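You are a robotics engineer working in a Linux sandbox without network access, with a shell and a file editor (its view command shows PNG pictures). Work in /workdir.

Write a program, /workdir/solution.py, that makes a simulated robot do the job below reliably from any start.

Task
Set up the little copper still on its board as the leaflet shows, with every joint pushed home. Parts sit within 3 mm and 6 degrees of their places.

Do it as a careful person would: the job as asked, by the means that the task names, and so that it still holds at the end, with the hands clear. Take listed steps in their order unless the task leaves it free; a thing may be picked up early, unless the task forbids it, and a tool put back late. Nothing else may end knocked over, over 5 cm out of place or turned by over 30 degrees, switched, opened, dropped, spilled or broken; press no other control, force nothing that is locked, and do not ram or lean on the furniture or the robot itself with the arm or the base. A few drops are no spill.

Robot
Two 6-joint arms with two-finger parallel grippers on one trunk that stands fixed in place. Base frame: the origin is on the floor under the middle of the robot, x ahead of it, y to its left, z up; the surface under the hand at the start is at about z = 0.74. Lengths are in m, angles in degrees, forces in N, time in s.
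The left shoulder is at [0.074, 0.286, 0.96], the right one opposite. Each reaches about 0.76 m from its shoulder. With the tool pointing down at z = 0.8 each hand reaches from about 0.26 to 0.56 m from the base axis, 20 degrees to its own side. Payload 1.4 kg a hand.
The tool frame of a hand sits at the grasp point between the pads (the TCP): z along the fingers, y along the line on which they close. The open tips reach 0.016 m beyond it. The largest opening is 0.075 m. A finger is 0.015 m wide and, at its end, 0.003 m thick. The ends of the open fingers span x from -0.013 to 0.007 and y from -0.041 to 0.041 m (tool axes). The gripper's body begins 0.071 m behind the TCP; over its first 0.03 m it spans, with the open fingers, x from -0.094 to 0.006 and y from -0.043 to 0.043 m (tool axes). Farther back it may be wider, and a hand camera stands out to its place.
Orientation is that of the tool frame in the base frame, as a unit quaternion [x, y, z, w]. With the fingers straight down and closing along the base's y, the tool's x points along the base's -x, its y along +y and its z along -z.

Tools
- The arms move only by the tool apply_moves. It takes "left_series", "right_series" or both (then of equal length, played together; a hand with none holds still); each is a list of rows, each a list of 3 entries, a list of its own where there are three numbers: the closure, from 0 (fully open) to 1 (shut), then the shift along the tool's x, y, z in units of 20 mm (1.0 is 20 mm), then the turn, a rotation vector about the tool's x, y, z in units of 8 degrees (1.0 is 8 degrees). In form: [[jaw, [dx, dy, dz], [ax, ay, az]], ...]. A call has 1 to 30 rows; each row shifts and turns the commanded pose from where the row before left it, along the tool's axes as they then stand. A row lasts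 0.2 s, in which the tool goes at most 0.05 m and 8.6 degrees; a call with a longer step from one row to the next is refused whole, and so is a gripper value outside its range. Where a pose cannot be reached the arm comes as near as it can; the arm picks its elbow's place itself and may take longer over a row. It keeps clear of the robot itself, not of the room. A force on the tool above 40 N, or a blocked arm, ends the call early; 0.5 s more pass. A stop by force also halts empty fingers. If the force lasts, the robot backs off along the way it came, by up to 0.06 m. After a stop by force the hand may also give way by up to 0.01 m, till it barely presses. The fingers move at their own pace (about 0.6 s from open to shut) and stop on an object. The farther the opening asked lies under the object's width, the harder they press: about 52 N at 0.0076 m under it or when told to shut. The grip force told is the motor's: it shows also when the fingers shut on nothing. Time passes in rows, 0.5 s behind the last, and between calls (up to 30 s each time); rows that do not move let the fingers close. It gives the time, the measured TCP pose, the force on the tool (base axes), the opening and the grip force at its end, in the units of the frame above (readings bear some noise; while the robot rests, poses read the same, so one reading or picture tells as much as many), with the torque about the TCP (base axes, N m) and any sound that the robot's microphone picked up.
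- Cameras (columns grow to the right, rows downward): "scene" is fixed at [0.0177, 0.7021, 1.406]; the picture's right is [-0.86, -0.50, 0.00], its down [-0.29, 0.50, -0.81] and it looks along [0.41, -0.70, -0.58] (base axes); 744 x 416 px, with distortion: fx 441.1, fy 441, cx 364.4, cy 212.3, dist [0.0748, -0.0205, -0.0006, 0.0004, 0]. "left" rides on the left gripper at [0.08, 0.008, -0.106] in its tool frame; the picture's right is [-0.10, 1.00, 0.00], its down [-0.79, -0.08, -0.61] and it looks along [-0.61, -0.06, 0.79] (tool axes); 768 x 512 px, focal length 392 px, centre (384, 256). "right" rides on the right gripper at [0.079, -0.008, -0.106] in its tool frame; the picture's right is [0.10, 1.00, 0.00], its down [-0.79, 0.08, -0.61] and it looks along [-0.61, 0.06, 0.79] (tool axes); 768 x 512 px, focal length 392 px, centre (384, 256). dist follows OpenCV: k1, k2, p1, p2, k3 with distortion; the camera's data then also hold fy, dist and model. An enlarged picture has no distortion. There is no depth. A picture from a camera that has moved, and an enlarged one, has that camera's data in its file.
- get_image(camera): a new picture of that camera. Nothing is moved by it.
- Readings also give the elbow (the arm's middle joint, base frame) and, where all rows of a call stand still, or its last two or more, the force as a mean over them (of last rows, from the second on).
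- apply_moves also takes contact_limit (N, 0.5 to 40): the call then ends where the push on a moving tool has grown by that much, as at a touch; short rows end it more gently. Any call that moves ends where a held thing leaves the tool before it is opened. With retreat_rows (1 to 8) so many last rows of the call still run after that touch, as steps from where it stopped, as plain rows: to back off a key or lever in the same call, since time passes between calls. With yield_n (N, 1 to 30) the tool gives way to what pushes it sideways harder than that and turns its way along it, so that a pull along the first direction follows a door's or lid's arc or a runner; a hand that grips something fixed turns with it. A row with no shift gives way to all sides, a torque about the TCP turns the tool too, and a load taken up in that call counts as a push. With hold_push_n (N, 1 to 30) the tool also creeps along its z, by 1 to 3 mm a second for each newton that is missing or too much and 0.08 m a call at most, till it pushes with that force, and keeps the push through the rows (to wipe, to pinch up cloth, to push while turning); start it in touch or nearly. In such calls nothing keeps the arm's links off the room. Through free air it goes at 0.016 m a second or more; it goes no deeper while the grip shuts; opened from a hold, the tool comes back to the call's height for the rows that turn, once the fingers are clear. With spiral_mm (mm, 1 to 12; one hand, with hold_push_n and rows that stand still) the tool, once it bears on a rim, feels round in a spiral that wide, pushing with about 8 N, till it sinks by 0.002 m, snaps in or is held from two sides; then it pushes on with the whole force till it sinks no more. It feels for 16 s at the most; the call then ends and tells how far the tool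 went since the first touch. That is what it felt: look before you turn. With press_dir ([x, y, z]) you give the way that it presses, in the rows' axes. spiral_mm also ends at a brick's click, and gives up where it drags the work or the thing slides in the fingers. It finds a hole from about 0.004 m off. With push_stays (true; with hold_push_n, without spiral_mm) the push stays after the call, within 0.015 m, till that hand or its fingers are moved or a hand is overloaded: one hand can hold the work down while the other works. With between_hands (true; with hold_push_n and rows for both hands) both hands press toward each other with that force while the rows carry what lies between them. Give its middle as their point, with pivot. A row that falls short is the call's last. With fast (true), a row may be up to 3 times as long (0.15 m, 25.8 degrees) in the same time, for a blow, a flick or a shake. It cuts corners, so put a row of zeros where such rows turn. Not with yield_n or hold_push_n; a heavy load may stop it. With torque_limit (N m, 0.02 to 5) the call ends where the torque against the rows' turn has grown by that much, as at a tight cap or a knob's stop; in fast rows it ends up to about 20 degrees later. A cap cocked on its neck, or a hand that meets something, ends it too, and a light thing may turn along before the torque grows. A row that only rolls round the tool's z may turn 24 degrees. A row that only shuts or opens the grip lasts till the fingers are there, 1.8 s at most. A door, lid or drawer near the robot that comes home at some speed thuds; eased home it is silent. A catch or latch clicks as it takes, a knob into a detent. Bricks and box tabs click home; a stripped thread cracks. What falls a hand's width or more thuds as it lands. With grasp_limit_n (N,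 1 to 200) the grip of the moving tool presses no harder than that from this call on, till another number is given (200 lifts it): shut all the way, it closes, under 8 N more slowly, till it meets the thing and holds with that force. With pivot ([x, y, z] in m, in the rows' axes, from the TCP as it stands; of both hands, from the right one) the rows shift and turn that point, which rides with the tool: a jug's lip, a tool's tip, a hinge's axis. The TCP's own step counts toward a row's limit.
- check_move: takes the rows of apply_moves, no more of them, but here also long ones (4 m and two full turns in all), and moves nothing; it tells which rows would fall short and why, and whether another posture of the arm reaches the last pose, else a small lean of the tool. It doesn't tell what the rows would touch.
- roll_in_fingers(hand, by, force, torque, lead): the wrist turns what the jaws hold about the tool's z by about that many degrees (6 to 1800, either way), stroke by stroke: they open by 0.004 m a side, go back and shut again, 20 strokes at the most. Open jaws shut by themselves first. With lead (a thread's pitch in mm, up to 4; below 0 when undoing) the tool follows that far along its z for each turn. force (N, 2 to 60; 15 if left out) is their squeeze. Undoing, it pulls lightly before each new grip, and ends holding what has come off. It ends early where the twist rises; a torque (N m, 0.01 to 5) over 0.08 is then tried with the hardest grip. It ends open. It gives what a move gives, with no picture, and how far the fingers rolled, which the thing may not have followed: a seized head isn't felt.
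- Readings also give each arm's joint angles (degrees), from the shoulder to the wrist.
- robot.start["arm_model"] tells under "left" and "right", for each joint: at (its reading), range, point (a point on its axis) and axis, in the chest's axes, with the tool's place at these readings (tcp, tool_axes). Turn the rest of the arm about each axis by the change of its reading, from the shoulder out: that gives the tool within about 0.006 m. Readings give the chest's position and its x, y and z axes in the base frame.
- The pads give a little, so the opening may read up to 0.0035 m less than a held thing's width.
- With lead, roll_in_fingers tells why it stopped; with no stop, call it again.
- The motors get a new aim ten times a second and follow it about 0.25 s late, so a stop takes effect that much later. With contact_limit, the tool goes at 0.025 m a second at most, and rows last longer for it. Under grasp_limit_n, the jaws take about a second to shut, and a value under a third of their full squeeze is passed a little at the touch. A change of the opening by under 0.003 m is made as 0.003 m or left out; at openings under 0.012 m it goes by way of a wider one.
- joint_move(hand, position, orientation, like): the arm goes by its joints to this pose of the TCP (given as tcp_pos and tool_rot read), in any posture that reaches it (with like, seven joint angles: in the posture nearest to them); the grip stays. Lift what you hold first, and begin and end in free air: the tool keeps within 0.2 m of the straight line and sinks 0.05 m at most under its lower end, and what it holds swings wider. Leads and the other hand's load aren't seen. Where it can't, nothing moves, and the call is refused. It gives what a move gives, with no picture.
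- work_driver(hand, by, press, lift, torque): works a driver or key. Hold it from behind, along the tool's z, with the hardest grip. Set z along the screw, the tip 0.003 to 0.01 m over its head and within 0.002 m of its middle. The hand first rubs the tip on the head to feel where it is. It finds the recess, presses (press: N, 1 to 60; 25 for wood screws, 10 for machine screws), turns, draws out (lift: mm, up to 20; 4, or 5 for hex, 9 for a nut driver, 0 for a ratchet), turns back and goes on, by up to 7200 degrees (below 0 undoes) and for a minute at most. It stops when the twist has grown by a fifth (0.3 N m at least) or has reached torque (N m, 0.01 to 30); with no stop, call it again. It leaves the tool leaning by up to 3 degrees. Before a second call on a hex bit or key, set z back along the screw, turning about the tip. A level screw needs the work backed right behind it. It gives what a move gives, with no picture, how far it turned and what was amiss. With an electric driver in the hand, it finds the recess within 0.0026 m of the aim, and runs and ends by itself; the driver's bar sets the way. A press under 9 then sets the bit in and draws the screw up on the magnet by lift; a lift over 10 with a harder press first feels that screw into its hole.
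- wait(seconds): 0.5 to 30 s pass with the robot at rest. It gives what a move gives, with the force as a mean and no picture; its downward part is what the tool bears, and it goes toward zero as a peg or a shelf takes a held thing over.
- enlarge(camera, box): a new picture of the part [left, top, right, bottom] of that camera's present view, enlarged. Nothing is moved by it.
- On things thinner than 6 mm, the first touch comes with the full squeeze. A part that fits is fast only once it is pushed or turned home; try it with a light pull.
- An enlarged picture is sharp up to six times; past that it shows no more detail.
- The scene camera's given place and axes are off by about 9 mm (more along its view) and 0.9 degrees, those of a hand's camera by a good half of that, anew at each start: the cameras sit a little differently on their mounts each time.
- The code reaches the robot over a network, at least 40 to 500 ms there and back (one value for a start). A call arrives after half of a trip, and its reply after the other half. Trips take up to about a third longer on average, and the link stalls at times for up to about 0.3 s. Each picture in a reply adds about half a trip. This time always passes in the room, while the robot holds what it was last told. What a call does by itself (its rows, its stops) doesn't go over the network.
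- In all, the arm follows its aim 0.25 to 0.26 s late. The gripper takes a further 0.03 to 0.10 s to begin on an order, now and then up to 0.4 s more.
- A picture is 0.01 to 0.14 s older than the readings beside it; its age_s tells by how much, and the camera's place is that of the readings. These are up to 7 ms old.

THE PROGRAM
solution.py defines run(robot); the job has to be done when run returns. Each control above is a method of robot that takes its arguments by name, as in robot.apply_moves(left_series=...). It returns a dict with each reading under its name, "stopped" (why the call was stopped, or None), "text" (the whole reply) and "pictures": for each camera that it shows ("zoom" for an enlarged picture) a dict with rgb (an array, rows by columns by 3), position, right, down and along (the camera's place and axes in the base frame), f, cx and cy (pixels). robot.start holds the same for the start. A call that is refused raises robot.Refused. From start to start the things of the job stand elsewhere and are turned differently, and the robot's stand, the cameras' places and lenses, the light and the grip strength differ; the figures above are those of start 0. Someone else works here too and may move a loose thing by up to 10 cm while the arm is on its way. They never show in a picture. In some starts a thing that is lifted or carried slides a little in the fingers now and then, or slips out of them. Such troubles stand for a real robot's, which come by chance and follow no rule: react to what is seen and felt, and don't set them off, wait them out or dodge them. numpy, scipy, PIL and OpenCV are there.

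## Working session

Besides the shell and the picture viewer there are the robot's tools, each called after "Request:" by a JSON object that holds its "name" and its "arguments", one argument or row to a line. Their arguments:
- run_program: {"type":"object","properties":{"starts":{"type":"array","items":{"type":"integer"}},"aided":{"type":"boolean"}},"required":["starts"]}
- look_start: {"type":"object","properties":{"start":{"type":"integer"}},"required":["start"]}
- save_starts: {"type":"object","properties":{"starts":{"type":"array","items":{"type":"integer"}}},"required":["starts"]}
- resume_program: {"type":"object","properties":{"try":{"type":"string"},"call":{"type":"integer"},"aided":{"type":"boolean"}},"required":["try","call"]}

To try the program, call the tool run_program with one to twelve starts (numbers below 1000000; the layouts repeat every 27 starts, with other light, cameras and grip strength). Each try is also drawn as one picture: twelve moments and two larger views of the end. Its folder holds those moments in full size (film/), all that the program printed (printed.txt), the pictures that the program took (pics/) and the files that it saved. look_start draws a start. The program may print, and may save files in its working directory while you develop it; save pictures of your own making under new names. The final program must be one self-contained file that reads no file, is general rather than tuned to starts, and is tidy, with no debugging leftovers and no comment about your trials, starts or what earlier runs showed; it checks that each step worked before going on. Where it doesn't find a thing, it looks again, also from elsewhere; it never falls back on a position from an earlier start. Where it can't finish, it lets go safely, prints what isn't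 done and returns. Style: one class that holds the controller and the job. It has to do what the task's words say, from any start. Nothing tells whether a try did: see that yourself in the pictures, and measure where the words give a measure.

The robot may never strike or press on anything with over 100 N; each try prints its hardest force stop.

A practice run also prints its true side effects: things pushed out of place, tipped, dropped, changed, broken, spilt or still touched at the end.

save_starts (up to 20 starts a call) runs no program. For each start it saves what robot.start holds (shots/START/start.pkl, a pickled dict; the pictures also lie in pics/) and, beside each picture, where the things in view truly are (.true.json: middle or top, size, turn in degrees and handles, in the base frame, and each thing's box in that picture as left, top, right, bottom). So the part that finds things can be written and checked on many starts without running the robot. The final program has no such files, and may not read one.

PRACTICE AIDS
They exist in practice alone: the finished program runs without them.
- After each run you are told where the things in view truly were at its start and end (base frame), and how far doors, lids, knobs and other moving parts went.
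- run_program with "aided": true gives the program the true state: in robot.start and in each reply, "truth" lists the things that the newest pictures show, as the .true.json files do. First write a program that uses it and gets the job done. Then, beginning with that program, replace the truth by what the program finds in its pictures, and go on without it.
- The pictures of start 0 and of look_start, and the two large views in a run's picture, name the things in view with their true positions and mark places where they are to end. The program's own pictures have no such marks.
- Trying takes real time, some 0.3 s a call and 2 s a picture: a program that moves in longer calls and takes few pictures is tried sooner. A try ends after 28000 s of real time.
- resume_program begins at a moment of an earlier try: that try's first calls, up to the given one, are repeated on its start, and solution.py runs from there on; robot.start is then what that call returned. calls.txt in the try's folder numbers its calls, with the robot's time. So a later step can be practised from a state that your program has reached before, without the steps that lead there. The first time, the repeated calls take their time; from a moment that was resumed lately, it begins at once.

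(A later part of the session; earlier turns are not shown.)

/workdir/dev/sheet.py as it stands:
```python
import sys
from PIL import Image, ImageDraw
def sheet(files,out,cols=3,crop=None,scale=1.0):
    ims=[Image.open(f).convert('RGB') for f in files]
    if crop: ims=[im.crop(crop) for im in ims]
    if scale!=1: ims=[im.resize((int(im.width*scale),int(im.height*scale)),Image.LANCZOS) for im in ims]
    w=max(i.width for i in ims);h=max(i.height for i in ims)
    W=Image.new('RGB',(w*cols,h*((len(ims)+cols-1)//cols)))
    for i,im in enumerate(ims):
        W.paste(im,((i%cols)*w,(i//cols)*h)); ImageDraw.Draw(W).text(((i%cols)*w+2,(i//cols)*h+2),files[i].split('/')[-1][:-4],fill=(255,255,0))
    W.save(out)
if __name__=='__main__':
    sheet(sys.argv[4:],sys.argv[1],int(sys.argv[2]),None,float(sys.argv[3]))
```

```bash
cd /workdir; d=$(ls -dt runs/*/ | head -1); echo $d; ls $d $d/pics; cat $d/log.txt | cut -c1-1500 | grep -v '^right_\|^chest'
```

```text
runs/006_start0/
runs/006_start0/:
calls.txt
film
film.png
log.txt
pics
printed.txt
solution.py

runs/006_start0//pics:
000_left.json
000_left.png
000_right.json
000_right.png
000_scene.json
000_scene.png
076_right.json
076_right.png
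077_scene.json
077_scene.png
078_zoom.json
078_zoom.png
jm t 1.3 [0.4513, 0.3203, 0.9002] [ 0.34 -0.34 -0.11] [-4.1, -0.3, -1.4] None [-2.5, 38.3, 0.0, 71.5, 69.9, 90.4, -2.6] None
wait t 2.9 [0.4509, 0.3214, 0.9007] [ 0.34 -0.23  0.  ] [-2.7, 0.3, -0.8] [-3.02, -0.17, -0.12] [-2.6, 38.3, 0.0, 71.4, 70.1, 90.4, -2.6] None
wait t 5.4 [0.4509, 0.3214, 0.9007] [ 0.34 -0.23  0.  ] [-1.5, 0.9, -0.3] [-2.27, -0.19, -0.29] [-2.6, 38.3, 0.0, 71.4, 70.1, 90.4, -2.6] None
step [1.0, 0, 0] t 6.2 [0.4498, 0.3215, 0.9001] [0.46 0.   0.11] [1.8, 0.1, 0.1] None [-2.7, 38.3, 0.0, 71.7, 70.1, 90.4, -2.6] None
step [1.0, 0, 0] t 7.0 [0.4493, 0.3211, 0.8998] [0.46 0.11 0.  ] [1.6, 0.6, -0.5] None [-2.6, 38.2, 0.0, 71.8, 70.1, 90.4, -2.6] None
step [1.0, 0, 0] t 7.7 [0.447, 0.321, 0.9001] [0.46 0.11 0.  ] [5.3, 0.5, 0.9] None [-2.6, 37.6, 0.0, 72.7, 69.8, 90.4, -2.6] None
step [1.0, 0, 0] t 8.5 [0.4458, 0.3213, 0.9002] [0.34 0.23 0.11] [1.9, -0.8, 1.6] None [-2.7, 37.4, 0.0, 73.0, 69.7, 90.4, -2.6] None
step [-1.0, 0, 0] t 9.3 [0.4461, 0.3217, 0.9004] [0.34 0.23 0.  ] [-2.6, -0.4, -0.5] None [-2.7, 37.4, 0.0, 72.9, 69.8, 90.4, -2.7] None
step [-1.0, 0, 0] t 10.0 [0.4471, 0.3214, 0.9001] [0.34 0.11 0.  ] [-2.6, -1.2, -0.1] None [-2.7, 37.7, 0.0, 72.6, 69.7, 90.4, -2.7] None
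step [-1.0, 0, 0] t 10.8 [0.4488, 0.3213, 0.8995] [0.46 0.   0.  ] [-2.1, 0.8, -1.0] None [-2.7, 38.0, 0.0, 72.2, 69.7, 90.4, -2.7] None
step [-1.0, 0, 0] t 11.5 [0.4499, 0.321, 0.8998] [ 0.46 -0.11 -0.11] [-2.2, 0.5, -1.3] None [-2.6, 38.2, 0.0, 71.8, 69.9, 90.4, -2.7] None
step [0, 1.0, 0] t 12.3 [0.4504, 0.3221, 0.9001] [ 0.46 -0.11  0.  ] [-3.3, 0.8, -0.4] None [-2.7, 38.2, 0.0, 71.6, 70.0, 90.4, -2.7] None
step [0, 1.0, 0] t 13.1 [0.4503, 0.3228, 0.9006] [ 0.46 -0.11  0.  ] [-2.6, -0.5, -0.6] None [-2.9, 38.3, 0.0, 71.4, 70.1, 90.4, -2.8] None
step [0, 1.0, 0] t 13.8 [0.4507, 0.3233, 0.8996] [0.46 0.   0.  ] [-2.7, -0.5, -0.4] None [-3.0, 38.4, 0.0, 71.4, 70.1, 90.4, -2.9] None
step [0, 1.0, 0] t 14.6 [0.4503, 0.3242, 0.9] [0.46 0.   0.11] [-1.9, -1.0, -0.5] None [-3.1, 38.4, 0.0, 71.4, 70.1, 90.4, -3.0] None
step [0, -1.0, 0] t 15.4 [0.4504, 0.3239, 0.9001] [ 0.46 -0.11 -0.11] [-2.9, 0.2, -0.1] None [-3.0, 38.4, 0.0, 71.4, 70.1, 90.4, -3.1] None
step [0, -1.0, 0] t 16.1 [0.4511, 0.3232, 0.9004] [ 0.46 -0.11 -0.11] [-3.1, 0.4, -0.6] None [-2.9, 38.4, 0.0, 71.3, 70.1, 90.4, -3.0] None
step [0, -1.0, 0] t 16.9 [0.451, 0.3227, 0.8996] [ 0.46 -0.11 -0.11] [1.5, -0.2, 0.8] None [-2.8, 38.5, 0.0, 71.3, 70.1, 90.4, -3.0] None
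step [0, -1.0, 0] t 17.7 [0.4501, 0.3213, 0.8992] [ 0.34  0.11 -0.23] [1.3, 0.0, 0.5] None [-2.7, 38.5, 0.0, 71.5, 70.1, 90.4, -2.8] None
step [0, 0, 1.0] t 18.6 [0.4495, 0.3215, 0.8987] [ 0.34  0.23 -0.23] [3.8, -0.2, -0.4] None [-2.7, 38.4, 0.0, 71.8, 70.0, 90.4, -2.8] None
step [0, 0, 1.0] t 19.4 [0.4494, 0.3215, 0.8987] [ 0.34  0.23 -0.23] [2.4, -0.7, 0.3] None [-2.7, 38.4, 0.0, 71.8, 70.0, 90.4, -2.8] None
step [0, 0, 1.0] t 20.1 [0.4497, 0.3213, 0.8972] [ 0.34  0.11 -0.23] [4.3, 0.3, 0.4] None [-2.7, 38.4, 0.0, 72.0, 69.7, 90.4, -2.8] None
step [0, 0, 1.0] t 20.9 [0.4492, 0.3216, 0.8955] [ 0.34  0.23 -0.11] [2.5, 0.3, -0.8] None [-2.7, 38.4, 0.0, 72.4, 69.4, 90.4, -2.8] None
step [0, 0, -1.0] t 21.6 [0.4502, 0.3219, 0.897] [ 0.34  0.   -0.11] [-3.1, -0.1, -1.2] None [-2.7, 38.5, 0.0, 72.0, 69.5, 90.4, -2.9] None
step [0, 0, -1.0] t 22.4 [0.4503, 0.3216, 0.8974] [ 0.34  0.   -0.11] [-0.9, -0.7, -0.5] None [-2.7, 38.4, 0.0, 71.9, 69.6, 90.4, -2.8] None
step [0, 0, -1.0] t 23.1 [0.4504, 0.3215, 0.8977] [ 0.34  0.   -0.11] [1.1, 0.6, -0.2] None [-2.7, 38.4, 0.0, 71.9, 69.7, 90.4, -2.8] None
step [0, 0, -1.0] t 23.9 [0.4497, 0.3216, 0.8985] [ 0.34  0.11 -0.11] [0.0, 0.2, -0.8] None [-2.7, 38.4, 0.0, 71.8, 69.9, 90.4, -2.8] None
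big [60, 0, 0] t 25.2 [0.3904, 0.3205, 0.9003] [0.34 0.23 0.  ] [3.8, 0.6, 0.2] None [-3.0, 24.7, 0.0, 92.7, 62.8, 90.4, -3.0] None
  wait t 26.2 [0.3897, 0.3206, 0.8999] [0.34 0.34 0.  ] [1.8, 0.4, -0.4] [2.11, 0.12, 0.14] [-3.0, 24.7, 0.0, 92.7, 62.8, 90.4, -3.0] None
big [-60, 0, 0] t 27.4 [0.4502, 0.3194, 0.8996] [ 0.34 -0.23 -0.23] [-5.3, 0.1, 0.1] None [-2.4, 38.1, 0.0, 72.0, 69.7, 90.4, -2.6] None
  wait t 28.4 [0.4507, 0.3193, 0.8995] [ 0.34 -0.23 -0.23] [-2.4, 0.2, -0.8] [-2.87, -0.07, -0.09] [-2.4, 38.2, 0.0, 71.9, 69.7, 90.4, -2.5] None
big [0, 60, 0] t 29.6 [0.4499, 0.38, 0.9011] [ 0.46 -0.23  0.  ] [-3.3, 0.0, -0.5] None [-10.3, 39.8, 0.0, 68.8, 71.1, 90.4, -10.2] None
  wait t 30.6 [0.45, 0.3801, 0.9011] [ 0.46 -0.23  0.11] [-2.3, -0.3, -0.1] [-2.79, -0.25, -0.51] [-10.3, 39.8, 0.0, 68.8, 71.1, 90.5, -10.2] None
big [0, -60, 0] t 31.8 [0.448, 0.3195, 0.8989] [ 0.23  0.23 -0.23] [4.5, 0.0, 0.3] None [-2.5, 38.0, 0.0, 72.3, 69.8, 90.3, -2.7] None
  wait t 32.9 [0.4477, 0.3194, 0.8987] [ 0.23  0.34 -0.23] [2.2, -0.5, 0.1] [2.66, -0.06, 0.42] [-2.4, 38.0, 0.0, 72.3, 69.9, 90.3, -2.7] None
big [0, 0, -60] t 34.0 [0.4495, 0.3202, 0.9596] [ 0.34 -0.11 -0.11] [-5.2, -0.9, -2.1] None [-2.5, 38.2, 0.0, 58.1, 83.5, 90.3, -2.7] None
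  wait t 35.1 [0.4497, 0.3201, 0.9598] [ 0.34 -0.23 -0.11] [-2.4, -0.1, -0.8] [-2.76, -0.36, -0.84] [-2.5, 38.2, 0.0, 58.1, 83.5, 90.3, -2.7] None
big [0, 0, 60] t 36.2 [0.4486, 0.3208, 0.8999] [ 0.23  0.11 -0.11] [4.2, -0.1, 1.1] None [-2.6, 38.1, 0.0, 71.9, 70.1, 90.3, -2.7] None
  wait t 37.3 [0.4484, 0.3206, 0.8997] [ 0.23  0.23 -0.11] [-0.4, -0.1, 0.6] [0.19, -0.16, -0.04] [-2.6, 38.2, 0.0, 71.9, 70.1, 90.3, -2.7] None
rot [1, 0, 0] t 38.1 [0.4489, 0.3203, 0.8998] [-0.69  0.11  0.  ] [-2.6, -0.5, -0.4] None [-2.9, 38.2, 0.0, 71.8, 70.1, 89.4, -2.9] None
rot [-1, 0, 0] t 38.8 [0.4489, 0.3199, 0.8993] [ 0.    0.11 -0.11] [3.2, 0.4, -0.5] None [-2.6, 38.2, 0.0, 72.0, 70.0, 90.0, -2.7] None
rot [0, 1, 0] t 39.6 [0.45, 0.3195, 0.8999] [ 0.    0.57 -0.11] [-3.1, 0.4, -0.2] None [-2.6, 39.0, 0.0, 70.6, 71.1, 90.1, -2.7] None
rot [0, -1, 0] t 40.3 [0.4495, 0.3202, 0.8994] [-0.11  0.11  0.  ] [4.1, -0.1, 0.6] None [-2.7, 38.3, 0.0, 71.7, 70.1, 89.9, -2.7] None
rot [0, 0, 1] t 41.1 [0.4503, 0.3202, 0.9001] [ 0.    0.23 -0.8 ] [-2.5, 0.5, -1.1] None [-2.6, 38.5, 0.0, 71.2, 70.4, 90.0, -3.4] None
rot [0, 0, -1] t 41.9 [0.4488, 0.3199, 0.8993] [ 0.    0.34 -0.11] [0.8, 0.0, -0.1] None [-2.6, 38.4, 0.0, 71.6, 70.3, 90.0, -2.8] None
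down t 43.6 [0.4513, 0.3204, 0.7909] [ 0.    0.   -0.11] [-0.2, 0.0, 1.4] None [-2.7, 45.9, 0.0, 84.3, 49.8, 90.0, -2.8] None
touch t 48.3 [0.4505, 0.3199, 0.7555] [0.   0.23 0.  ] [-0.5, -0.2, 1.5] None [-2.6, 50.0, 0.0, 85.9, 44.3, 90.0, -2.7] stopped in row 21 (left hand): the force on the tool changed by as much as was asked; the commanded pose now lies on the row's line, as far along as the tool got
t: 48.3
left_tcp_pos: [0.4505, 0.3199, 0.7555]
left_tool_rot: [0.0, 1.0, 0.0, -0.002]
left_contact_force: [-0.5, -0.2, 1.5]
left_moment: [-0.03, 0.01, 0.0]
left_gripper_width: 0.0749
left_gripper_force: 0.1
left_joint angles: [-2.6, 50.0, 0.0, 85.9, 44.3, 90.0, -2.7]
left_elbow: [0.2818, 0.31, 1.1298]
left joints allow a turn about the tool's z of: [120.0, -120.0]
stopped in row 21 (left hand): the force on the tool changed by as much as was asked; the commanded pose now lies on the row's line, as far along as the tool got
  wait t 49.9 [0.4506, 0.3199, 0.7555] [0.   0.23 0.  ] [-0.4, 0.0, 1.6] [-0.33, 0.39, 1.55] [-2.6, 50.0, 0.0, 85.9, 44.3, 90.0, -2.7] None
push 2 t 50.6 [0.4506, 0.3201, 0.755] [0.   0.11 0.  ] [-1.1, 0.4, 4.1] None [-2.7, 50.0, 0.0, 85.9, 44.2, 90.0, -2.7] None
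  wait t 51.7 [0.4506, 0.3201, 0.7551] [0.   0.11 0.  ] [-1.0, 0.6, 3.1] [-0.56, -0.07, 3.55] [-2.7, 50.0, 0.0, 85.9, 44.2, 90.0, -2.7] None
push 2 t 52.4 [0.4508, 0.3196, 0.7547] [-0.11  0.    0.  ] [3.9, 0.9, 7.1] None [-2.6, 50.0, 0.0, 86.1, 44.0, 89.9, -2.7] None
  wait t 53.5 [0.4507, 0.3196, 0.7547] [-0.11  0.   -0.11] [2.5, 0.6, 7.9] [2.84, 0.75, 7.28] [-2.6, 50.0, 0.0, 86.1, 44.0, 89.9, -2.7] None
push 2 t 54.2 [0.4507, 0.3196, 0.7542] [-0.23  0.    0.  ] [1.8, 0.4, 9.1] None [-2.7, 50.0, 0.0, 86.1, 43.9, 89.8, -2.7] None
  wait t 55.3 [0.4506, 0.3196, 0.7542] [-0.23  0.11  0.  ] [1.5, 1.1, 9.6] [2.19, 0.9, 9.07] [-2.7, 50.0, 0.0, 86.1, 43.9, 89.8, -2.7] None
push 2 t 56.1 [0.4507, 0.3194, 0.754] [-0.34  0.   -0.11] [2.8, 1.6, 10.8] None [-2.7, 50.1, 0.0, 86.1, 43.9, 89.7, -2.7] None
  wait t 57.1 [0.4506, 0.3194, 0.7539] [-0.34  0.11 -0.11] [2.0, 1.1, 11.0] [2.07, 1.41, 11.07] [-2.7, 50.1, 0.0, 86.1, 43.9, 89.7, -2.8] None
push 2 t 57.9 [0.4506, 0.3198, 0.7533] [-0.46  0.11 -0.11] [-0.4, 1.9, 13.6] None [-2.7, 50.2, 0.0, 86.1, 43.8, 89.6, -2.8] None
  wait t 58.9 [0.4506, 0.3198, 0.7533] [-0.46  0.11 -0.11] [0.3, 1.6, 12.9] [-0.43, 1.36, 13.4] [-2.7, 50.2, 0.0, 86.1, 43.8, 89.6, -2.8] None
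push 2 t 59.7 [0.4502, 0.3193, 0.7527] [-0.46  0.34 -0.11] [-0.3, 2.4, 17.1] None [-2.7, 50.4, 0.0, 85.9, 44.0, 89.5, -2.8] None
  wait t 60.8 [0.4502, 0.3193, 0.7527] [-0.46  0.34 -0.11] [-0.2, 2.4, 17.5] [-0.02, 2.53, 17.09] [-2.7, 50.4, 0.0, 85.9, 44.0, 89.5, -2.8] None
up t 61.9 [0.4507, 0.3181, 0.7919] [-0.34  0.23 -0.11] [3.2, -0.3, -1.8] None [-2.5, 45.9, 0.0, 84.1, 50.2, 89.6, -2.6] None
{'stopped': None, 'text': "left hand would fall short: row 2, 3, 4 (row 2: the arm would meet the robot's body; short by 0.003 m and 0.0 degrees; no clear posture reaches the last pose from here)", 'left hand would fall short': "row 2, 3, 4 (row 2: the arm would meet the robot's body; short by 0.003 m and 0.0 degrees; no clear posture reaches the last pose from here)", 'pictures': {}}
jm t 63.1 [0.4075, 0.0967, 0.9755] [-1.37 -2.06  0.  ] [-1.2, 0.5, -2.8] None [27.3, 38.4, 0.0, 53.9, 85.3, 89.7, 27.3] None
jm t 64.2 [0.4, -0.1001, 1.0892] [ 48.16 -57.6   68.89] [-1.0, -1.1, -1.3] None [11.0, -0.6, 0.0, 100.6, 35.4, 29.0, -41.5] None
```

```bash
cd /workdir; python3 dev/sheet.py pics/tmp.png 2 1 runs/006_start0/pics/076_right.png runs/006_start0/pics/078_zoom.png
```

```text
(no output)
```

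View /workdir/pics/tmp.png

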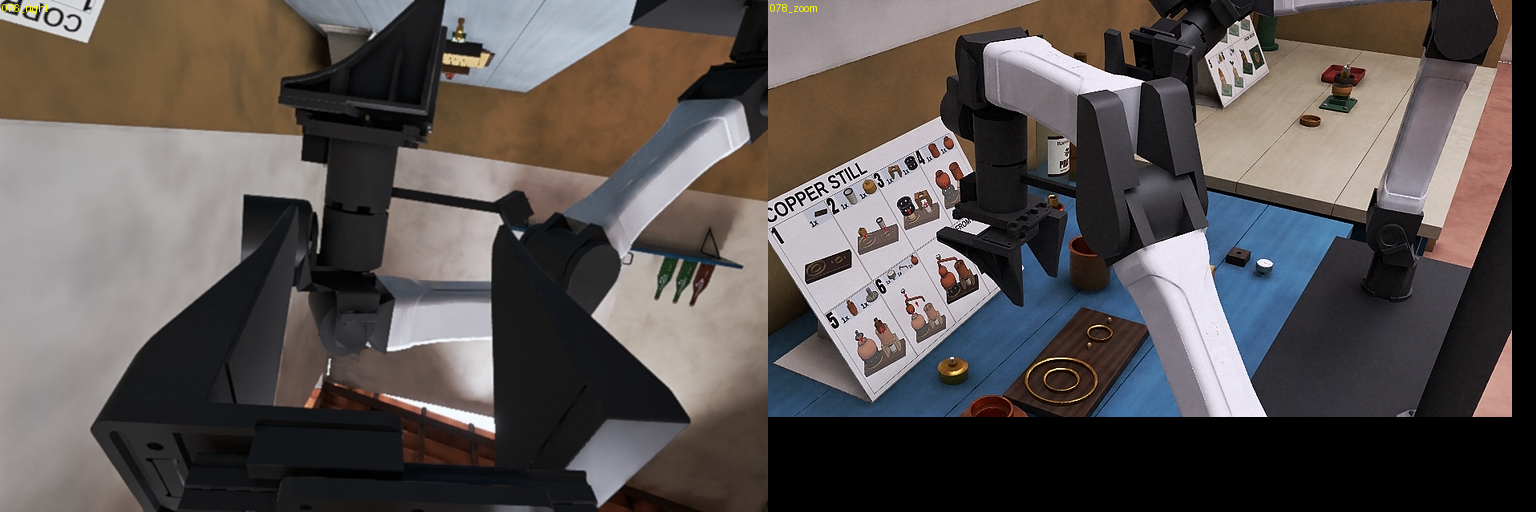

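```bash
cd /workdir; mkdir -p src; cat > dev/kin0.py <<'EOF'
import numpy as np
from scipy.spatial.transform import Rotation as Rot
SIDE={"left":1,"right":-1}
R0=np.array([[0,0,1.],[0,1,0],[-1,0,0]])
LO=np.radians([-148,-88,2,-88,2,-118.]);HI=np.radians([173,118,175,88,178,118.])
def rot(ax,a): return Rot.from_euler(ax,a,degrees=True).as_matrix()
def T(R=np.eye(3),p=(0,0,0)):
    M=np.eye(4);M[:3,:3]=R;M[:3,3]=p;return M
def tool(p,az=0,tilt=0,roll=0):
    return T(rot('z',az)@rot('y',90-tilt)@R0@rot('z',roll),p)
def ik(h,M):
    s=SIDE[h];R=M[:3,:3];W=M[:3,3]-.1663*R[:,2]-.044*R[:,0]-[.06,.3*s,.96]
    a=np.arctan2(W[1],W[0]);A=rot('z',-np.degrees(a))@R@R0.T
    ph,y,r=Rot.from_matrix(A).as_euler('YZX')
    if ph<-np.pi/2: ph+=2*np.pi
    x=np.hypot(W[0],W[1])-.02-.074*np.cos(ph);z=W[2]+.074*np.sin(ph)
    L1,L2=.264,np.hypot(.245,.06);d=np.hypot(x,z)
    c=(d*d-L1*L1-L2*L2)/(2*L1*L2)
    if abs(c)>1: return None
    e=np.arccos(c);q2=np.arctan2(x,z)-np.arctan2(L2*np.sin(e),L1+L2*c)
    q3=e+np.arctan2(.06,.245);q4=ph-q2-(q3-np.pi/2)
    q=np.array([-s*a,q2,q3,q4,np.pi/2+s*y,-s*r])
    return q if (q>LO).all() and (q<HI).all() else None
def read(r,h): return T(Rot.from_quat(r[h+"_tool_rot"]).as_matrix(),r[h+"_tcp_pos"])
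class Arm:
    def __init__(s,robot,h):
        s.r=robot;s.h=h;s.cmd=read(robot.start,h);s.jaw=0;s.last=robot.start
    def jm(s,M):
        s.last=s.r.joint_move(hand=s.h,position=list(M[:3,3]),orientation=list(Rot.from_matrix(M[:3,:3]).as_quat()));s.cmd=M.copy();return s.last
    def rows(s,M,step=.02,ang=6):
        d=M[:3,3]-s.cmd[:3,3];w=Rot.from_matrix(s.cmd[:3,:3].T@M[:3,:3]).as_rotvec()
        n=int(max(1,np.ceil(np.linalg.norm(d)/step),np.ceil(np.degrees(np.linalg.norm(w))/ang)))
        out=[];R=s.cmd[:3,:3]
        for i in range(n):
            out.append([s.jaw,list(R.T@d/n/.02),list(np.degrees(w)/n/8)]);R=R@Rot.from_rotvec(w/n).as_matrix()
        return out
    def go(s,M,step=.02,ang=6,**k):
        rows=s.rows(M,step,ang)
        for i in range(0,len(rows),30):
            s.last=s.r.apply_moves(**{s.h+"_series":rows[i:i+30]},**k)
            if s.last["stopped"]: s.cmd=read(s.last,s.h);return s.last
        s.cmd=M.copy();return s.last
    def up(s,dz,**k):
        M=s.cmd.copy();M[2,3]+=dz;return s.go(M,**k)
    def grip(s,j,**k):
        s.jaw=j;s.last=s.r.apply_moves(**{s.h+"_series":[[j,[0,0,0],[0,0,0]]]*3},**k);return s.last
EOF
cat > dev/show_parts.py <<'EOF'
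def run(robot):
    f=open("log.txt","w")
    tr={t["name"]:t for t in robot.start["truth"]}
    A={h:Arm(robot,h) for h in SIDE}
    plan={"left":[("spirit burner",.022,0),("iron furnace",.046,.047),("copper boiler",.081,0),("herb sieve",.032,0),("copper dome",.064,0)],
          "right":[("tasting cup",.04,0),("tub stand",.062,0),("cooling tub",.07,.036),("copper worm",.084,0),("swan neck",.052,0),("thermometer",.026,0)]}
    for h,l in plan.items():
        a=A[h];s=SIDE[h];oh="left" if h=="right" else "right";o=A[oh]
        a.jm(tool([.3,s*.35,1.0],0,20))
        o.jm(tool([.33,-s*.13,.96],s*65,50))
        for n,z,off in l:
            c=np.array(tr[n]["centre"]);c[2]=.74+z
            az=np.degrees(np.arctan2(c[1]-.3*s,c[0]-.06))
            if n in("tub stand","swan neck"): az=(tr[n]["yaw"]-az+90)%180-90+az
            for tilt in (10,20,30,40):
                G=tool(c,az,tilt);G[:3,3]+=off*G[:3,1]
                U=G.copy();U[2,3]+=.13
                if ik(h,G) is not None and ik(h,U) is not None: break
            a.grip(.6 if off else 0)
            a.jm(U);a.go(G,.01);r=a.grip(1,grasp_limit_n=20 if not off else 40);r=robot.wait(seconds=1)
            print(n,tilt,r[h+"_gripper_width"],r[h+"_gripper_force"],file=f)
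            a.go(U,.01);r=robot.wait(seconds=1);print("   lifted",r[h+"_gripper_width"],r[h+"_mean force"],file=f)
            robot.get_image(camera=h)
            S=tool([.375,s*.0,.96+z/2],-s*35,tilt);S[:3,3]+=off*S[:3,1]
            for k,t2 in enumerate((0,35)):
                S2=T(rot('z',-s*35)@rot('y',-12)@rot('z',s*35)@S[:3,:3],S[:3,3])
                S2=T(rot('z',s*65)@rot('y',t2)@rot('z',-s*65)@S2[:3,:3],S[:3,3]+[0.02,0,0.0])
                try: a.jm(S2)
                except robot.Refused as e: print(n,e,file=f);continue
                robot.wait(seconds=1)
                robot.enlarge(camera=oh,box=[384-150,256-125,384+150,256+95])
            a.jm(U);G[2,3]+=.001;a.go(G,.01);a.grip(.6 if off else 0);a.go(U)
        a.jm(tool([.3,s*.35,1.0],0,20));o.jm(tool([.3,-s*.35,1.0],0,20))
    f.close()
EOF
cat dev/kin0.py dev/show_parts.py > solution.py; python3 - <<'EOF'
import sys; sys.path.insert(0,'dev')
from kin0 import *
print(np.degrees(ik("left",T(Rot.from_quat([0,.924,0,.382]).as_matrix(),[.4998,.0402,.9997]))))
print(np.degrees(ik("right",T(Rot.from_rotvec([48.16,-57.6,68.89],degrees=True).as_matrix()@tool([0,0,0])[:3,:3],[0.4, -0.1001, 1.0892]))))
for h,s in SIDE.items():
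    print(ik(h,tool([.33,s*.13,.96],-s*65,50)),ik(h,tool([.395,0,1.0],-s*35,22)))
EOF
```

```text
[ 36.31178249  27.12703244  74.07877623  40.00794895 114.71884421
  27.49018018]
[ 11.00930964  -0.63107597 100.62897443  35.35013145  29.02449591
 -41.41879801]
[ 0.33798416 -0.27370278  2.31148456  0.40908814  0.99124986 -0.58141603] [0.7363183  0.53225513 1.07155275 1.15654498 1.61768588 0.11640353]
[ 0.33798416 -0.27370278  2.31148456  0.40908814  0.99124986 -0.58141603] [0.7363183  0.53225513 1.07155275 1.15654498 1.61768588 0.11640353]
```

Request:
{"name": "run_program", "arguments": {
  "starts": [9],
  "aided": true
}}

```text
start 9: the program ran to its end; ended at 365 s after 206 calls; force stops 0; side effects: none; picture: runs/007_start9/film.png
truly, at the start (base frame, m): still board middle [0.471, 0.024, 0.754], turned 93.0 degrees; spirit burner middle [0.374, 0.258, 0.758], turned -58.0 degrees; iron furnace middle [0.293, 0.142, 0.766], turned 149.0 degrees; copper boiler middle [0.57, 0.45, 0.778], turned 121.0 degrees; herb sieve middle [0.383, 0.46, 0.756], turned 177.0 degrees; copper dome middle [0.417, 0.354, 0.77], turned 118.0 degrees; tasting cup middle [0.469, -0.523, 0.761], turned -150.0 degrees; tub stand middle [0.274, -0.535, 0.772], turned 79.0 degrees; cooling tub middle [0.53, -0.214, 0.778], turned -118.0 degrees; copper worm middle [0.487, -0.342, 0.781], turned 115.0 degrees; swan neck middle [0.311, -0.329, 0.782], turned 152.0 degrees; thermometer middle [0.397, -0.446, 0.752], turned -57.0 degrees; pipe holder middle [0.311, -0.329, 0.759], turned 152.0 degrees; thermometer holder middle [0.33, -0.425, 0.749], turned -90.0 degrees
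truly, at the end (base frame, m): still board middle [0.471, 0.024, 0.754], turned 93.0 degrees; spirit burner middle [0.374, 0.258, 0.758], turned -58.0 degrees; iron furnace middle [0.297, 0.142, 0.766], turned 160.0 degrees; copper boiler middle [0.568, 0.451, 0.778], turned 118.0 degrees; herb sieve middle [0.383, 0.46, 0.756], turned 176.0 degrees; copper dome middle [0.418, 0.354, 0.77], turned 118.0 degrees; tasting cup middle [0.469, -0.527, 0.761], turned -145.0 degrees; tub stand middle [0.272, -0.535, 0.772], turned 78.0 degrees; cooling tub middle [0.529, -0.211, 0.778], turned -115.0 degrees; copper worm middle [0.483, -0.345, 0.781], turned 119.0 degrees; swan neck middle [0.311, -0.325, 0.788], turned 148.0 degrees; thermometer middle [0.382, -0.496, 0.752], turned 3.0 degrees; pipe holder middle [0.312, -0.329, 0.759], turned 152.0 degrees; thermometer holder middle [0.33, -0.425, 0.749], turned -90.0 degrees
```

```bash
cd /workdir; d=$(ls -dt runs/*/ | head -1); echo $d; cat $d/log.txt; python3 dev/sheet.py pics/tmp.png 4 0.6 $d/pics/*zoom.png; python3 dev/sheet.py pics/tmp2.png 4 0.6 $(ls $d/pics/*_left.png $d/pics/*_right.png | grep -v 000_)
```

```text
runs/007_start9/
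spirit burner 10 0.0428 17.1
   lifted 0.0428 [0.23, -0.17, -1.5]
iron furnace 10 0.0072 44.4
   lifted 0.0072 [-0.06, 0.31, -3.57]
copper boiler 30 0.0552 18.8
   lifted 0.0552 [0.85, 0.17, -1.94]
herb sieve 10 0.0128 16.0
   lifted 0.0128 [1.06, 0.42, -0.07]
copper dome 10 0.02 17.7
   lifted 0.02 [0.29, -0.09, -1.69]
tasting cup 10 0.0392 16.4
   lifted 0.0392 [2.34, -1.06, -0.11]
tub stand 10 0.058 19.9
   lifted 0.058 [0.04, 0.12, -1.87]
cooling tub 10 0.0056 51.0
   lifted 0.0056 [5.63, 1.47, -0.6]
copper worm 10 0.0204 19.6
   lifted 0.0204 [-2.15, 0.19, -2.08]
swan neck 10 0.0112 21.1
   lifted 0.0112 [0.3, -0.04, -1.49]
thermometer 10 0.0296 19.3
   lifted 0.0 [-0.23, 0.23, 0.34]
```

View /workdir/pics/tmp.png

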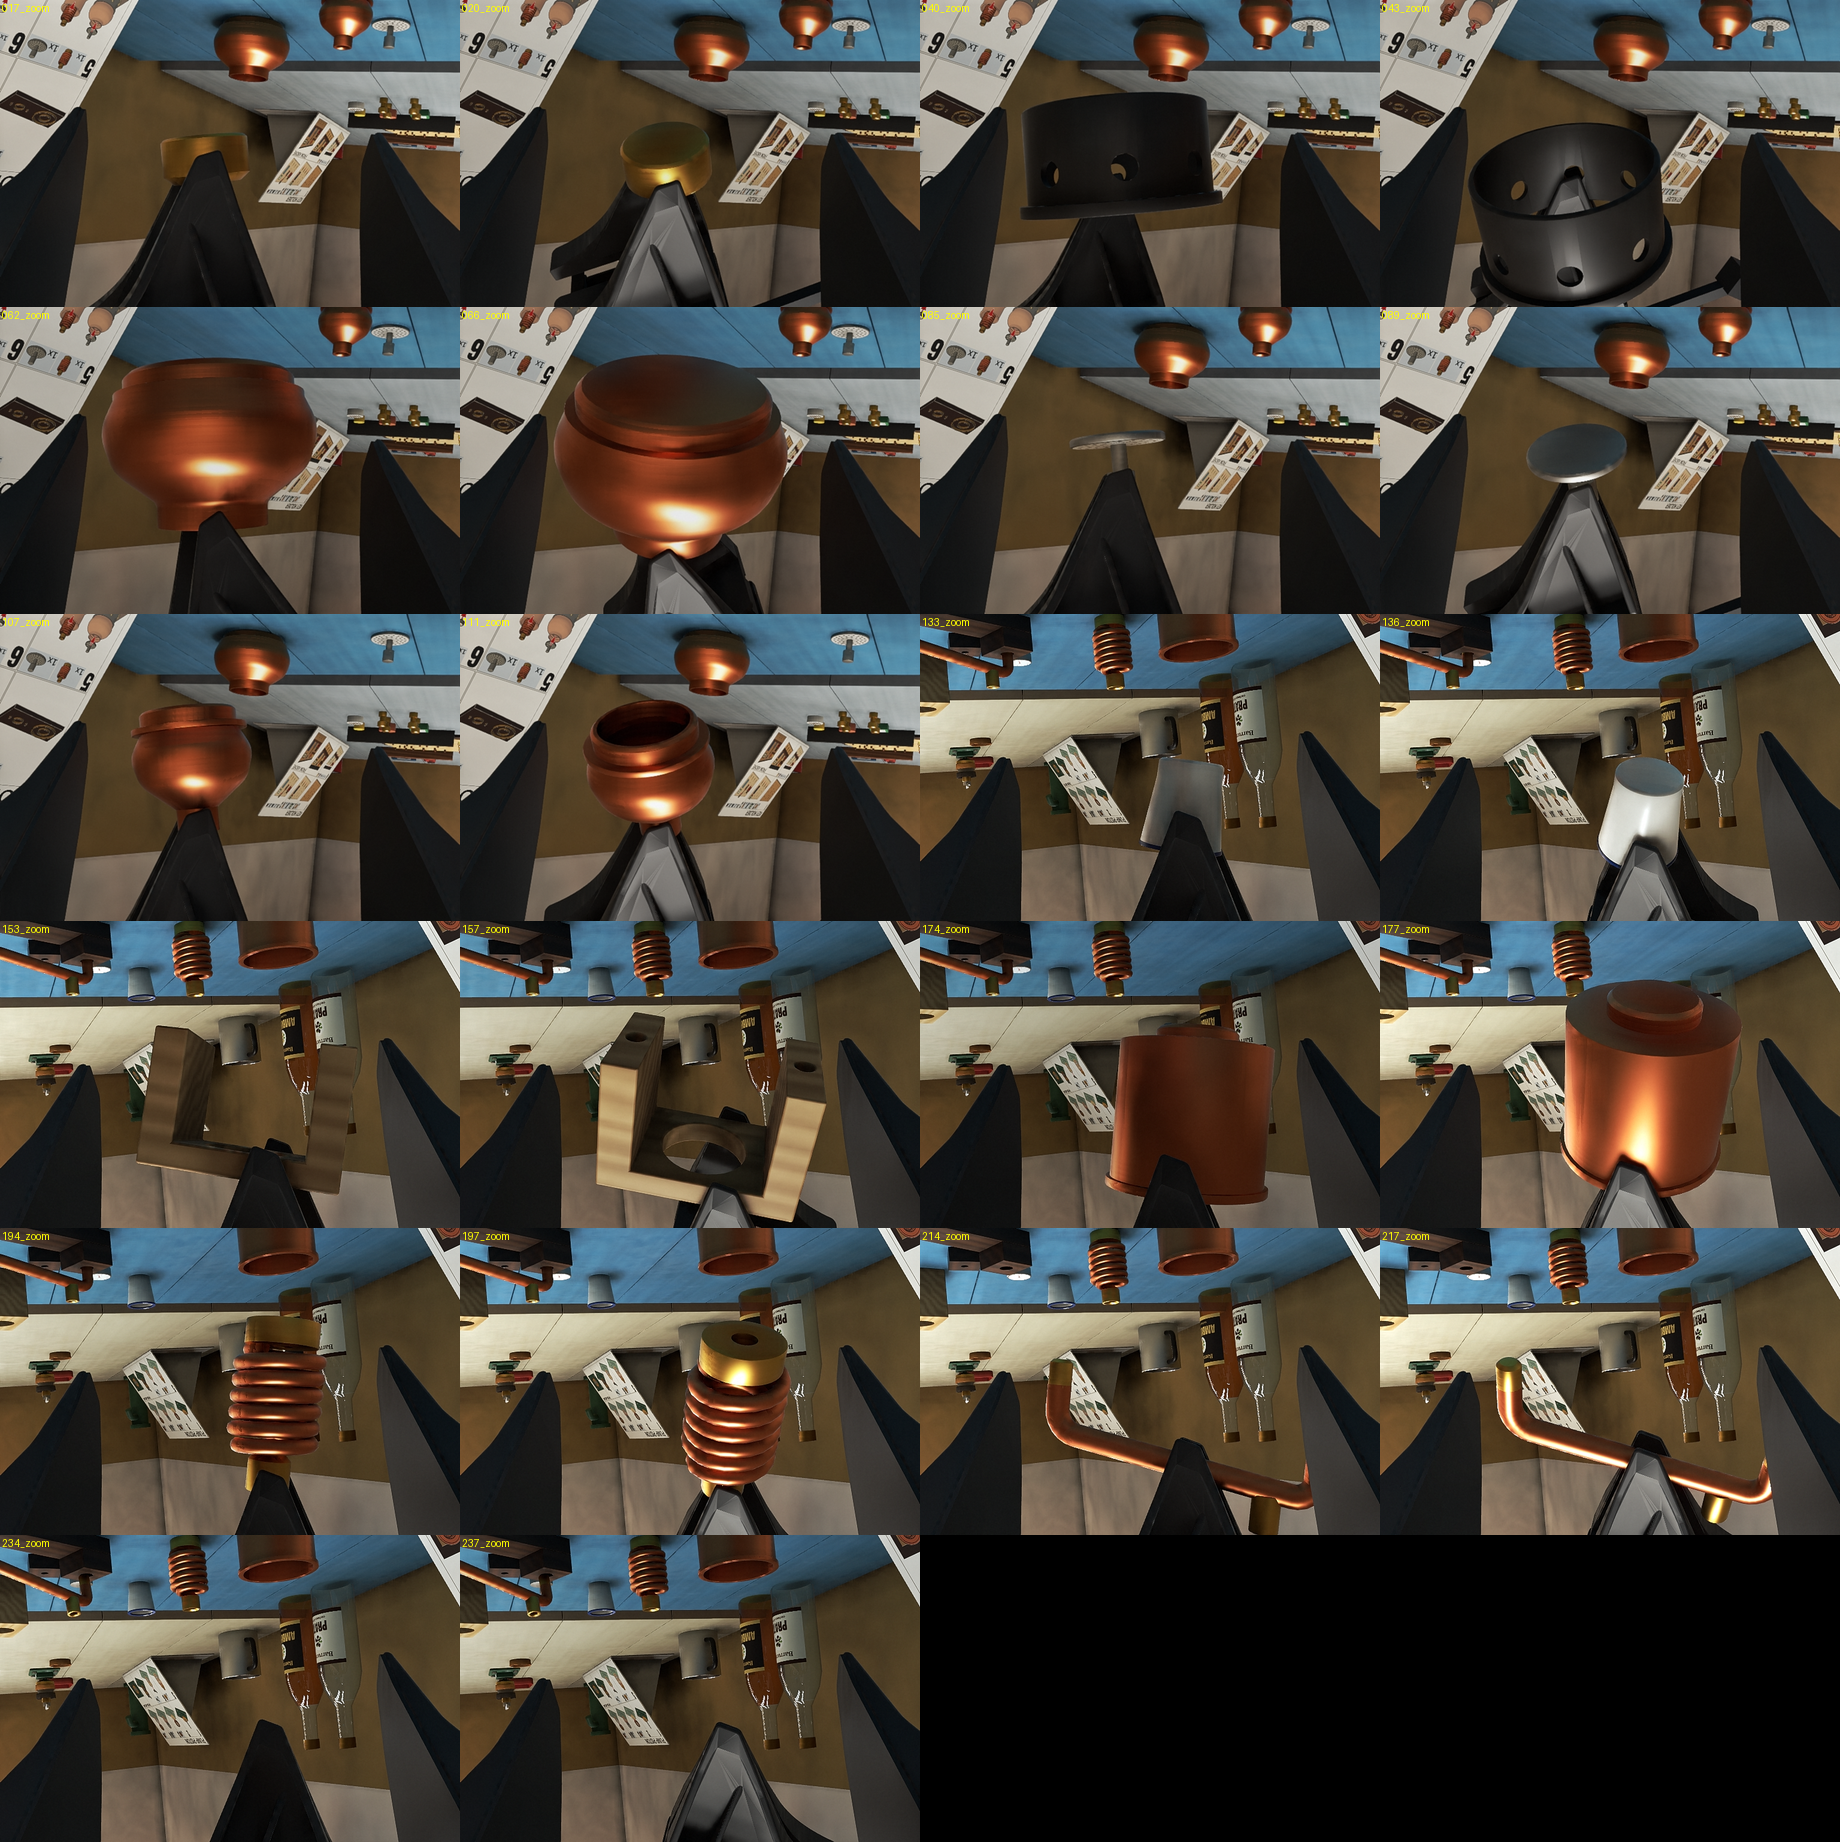

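View /workdir/pics/tmp2.png

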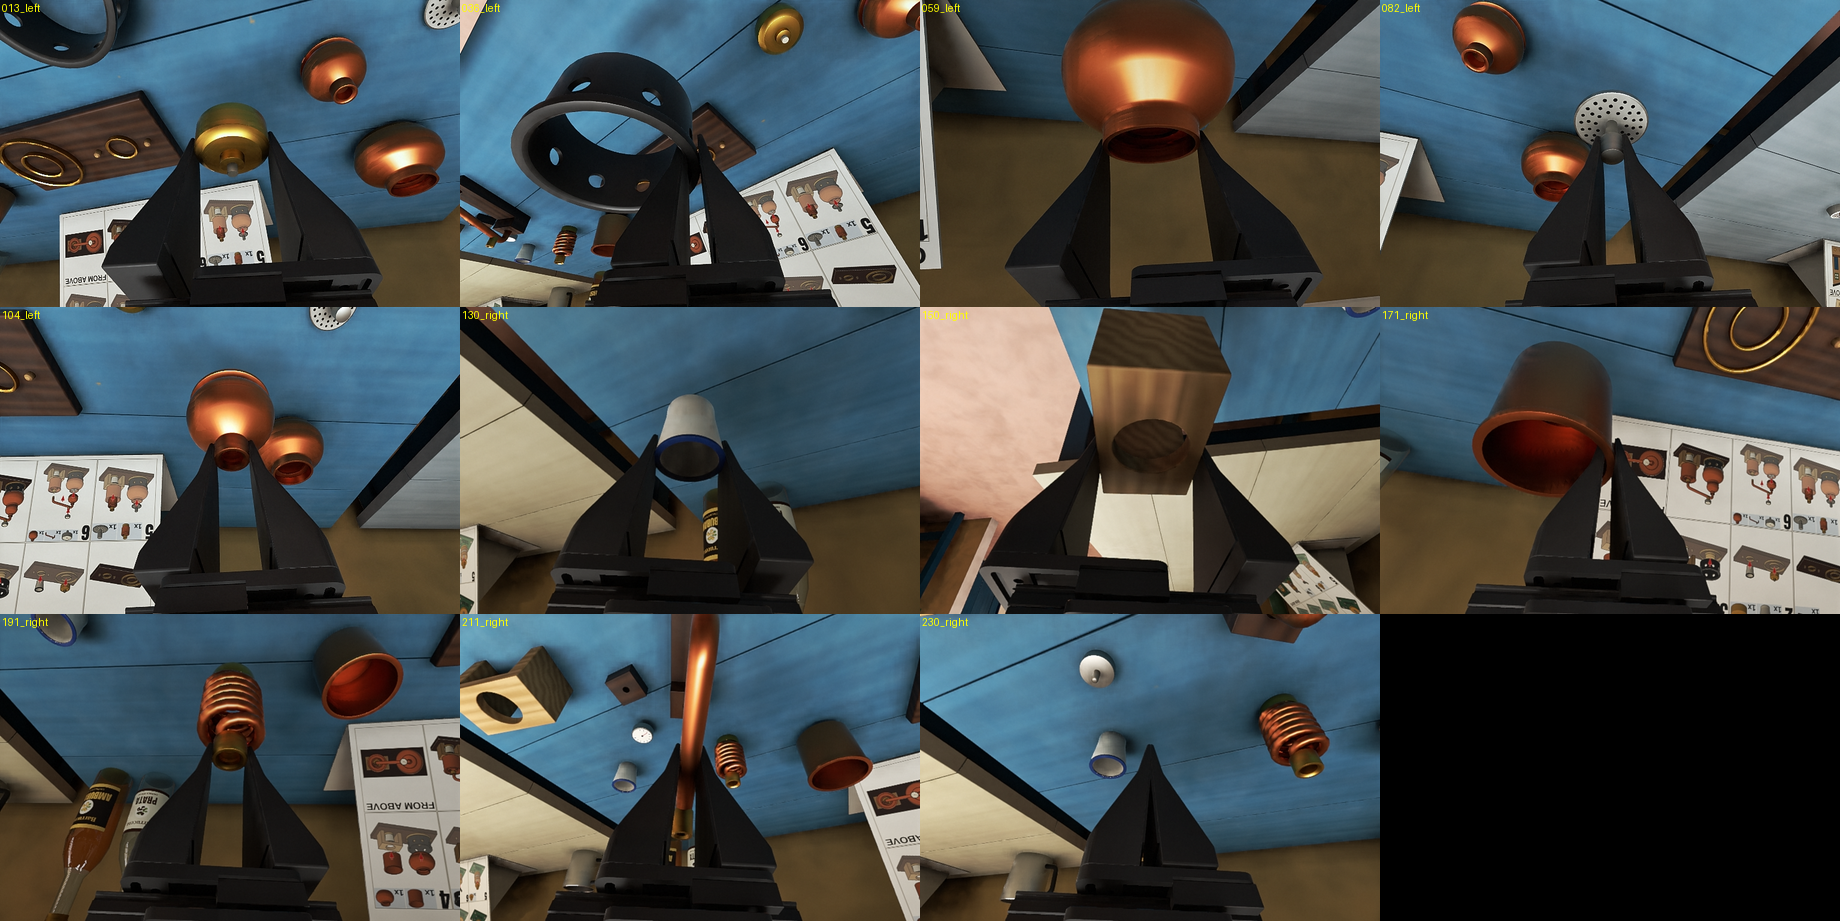

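```bash
cd /workdir; ls -l --time-style=full-iso runs/007_start9/ | head; python3 - <<'EOF'
import cv2,json,numpy as np
d='runs/007_start9/pics/'
print(open(d+'017_zoom.json').read())
# name, file, centre px, roll (deg), known width mm / px
tiles=[]
for f,c in (('017',(340,262)),('040',(335,262)),('062',(348,225)),('085',(330,240)),('107',(320,255)),('133',(440,320)),('174',(455,315)),('194',(460,295))):
    im=cv2.imread(d+f+'_zoom.png')
    s=2.0 if f in('017','085','107','133') else 1.3
    M=cv2.getRotationMatrix2D(c,180,s);M[:,2]+=np.array([250,230])-c
    t=cv2.warpAffine(im,M,(500,460),flags=cv2.INTER_CUBIC)
    tiles.append((255*(t/255.)**.65).astype(np.uint8))
cv2.imwrite('pics/tmp.png',np.vstack([np.hstack(tiles[:4]),np.hstack(tiles[4:])]))
EOF
```

```text
total 1448
-rw-r--r-- 1 agent agent    4305 1970-01-01 00:00:00.000000000 +0000 calls.txt
drwxr-xr-x 2 agent agent    4096 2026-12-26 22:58:30.519069454 +0000 film
-rw-r--r-- 1 agent agent 1451618 1970-01-01 00:00:00.000000000 +0000 film.png
-rw-r--r-- 1 agent agent     698 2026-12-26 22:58:20.086228057 +0000 log.txt
drwxr-xr-x 2 agent agent    4096 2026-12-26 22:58:17.529983539 +0000 pics
-rw-r--r-- 1 agent agent       0 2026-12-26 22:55:55.754697513 +0000 printed.txt
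-rw-r--r-- 1 agent agent    4420 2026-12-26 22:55:55.480185057 +0000 solution.py
{"position": [0.2813, -0.252, 0.9678], "right": [-0.9284, 0.3641, -0.0753], "down": [-0.0546, 0.0668, 0.9963], "along": [0.3677, 0.929, -0.0421], "f": 911.1, "cx": 384.0, "cy": 290.9, "age_s": 0.127}
```

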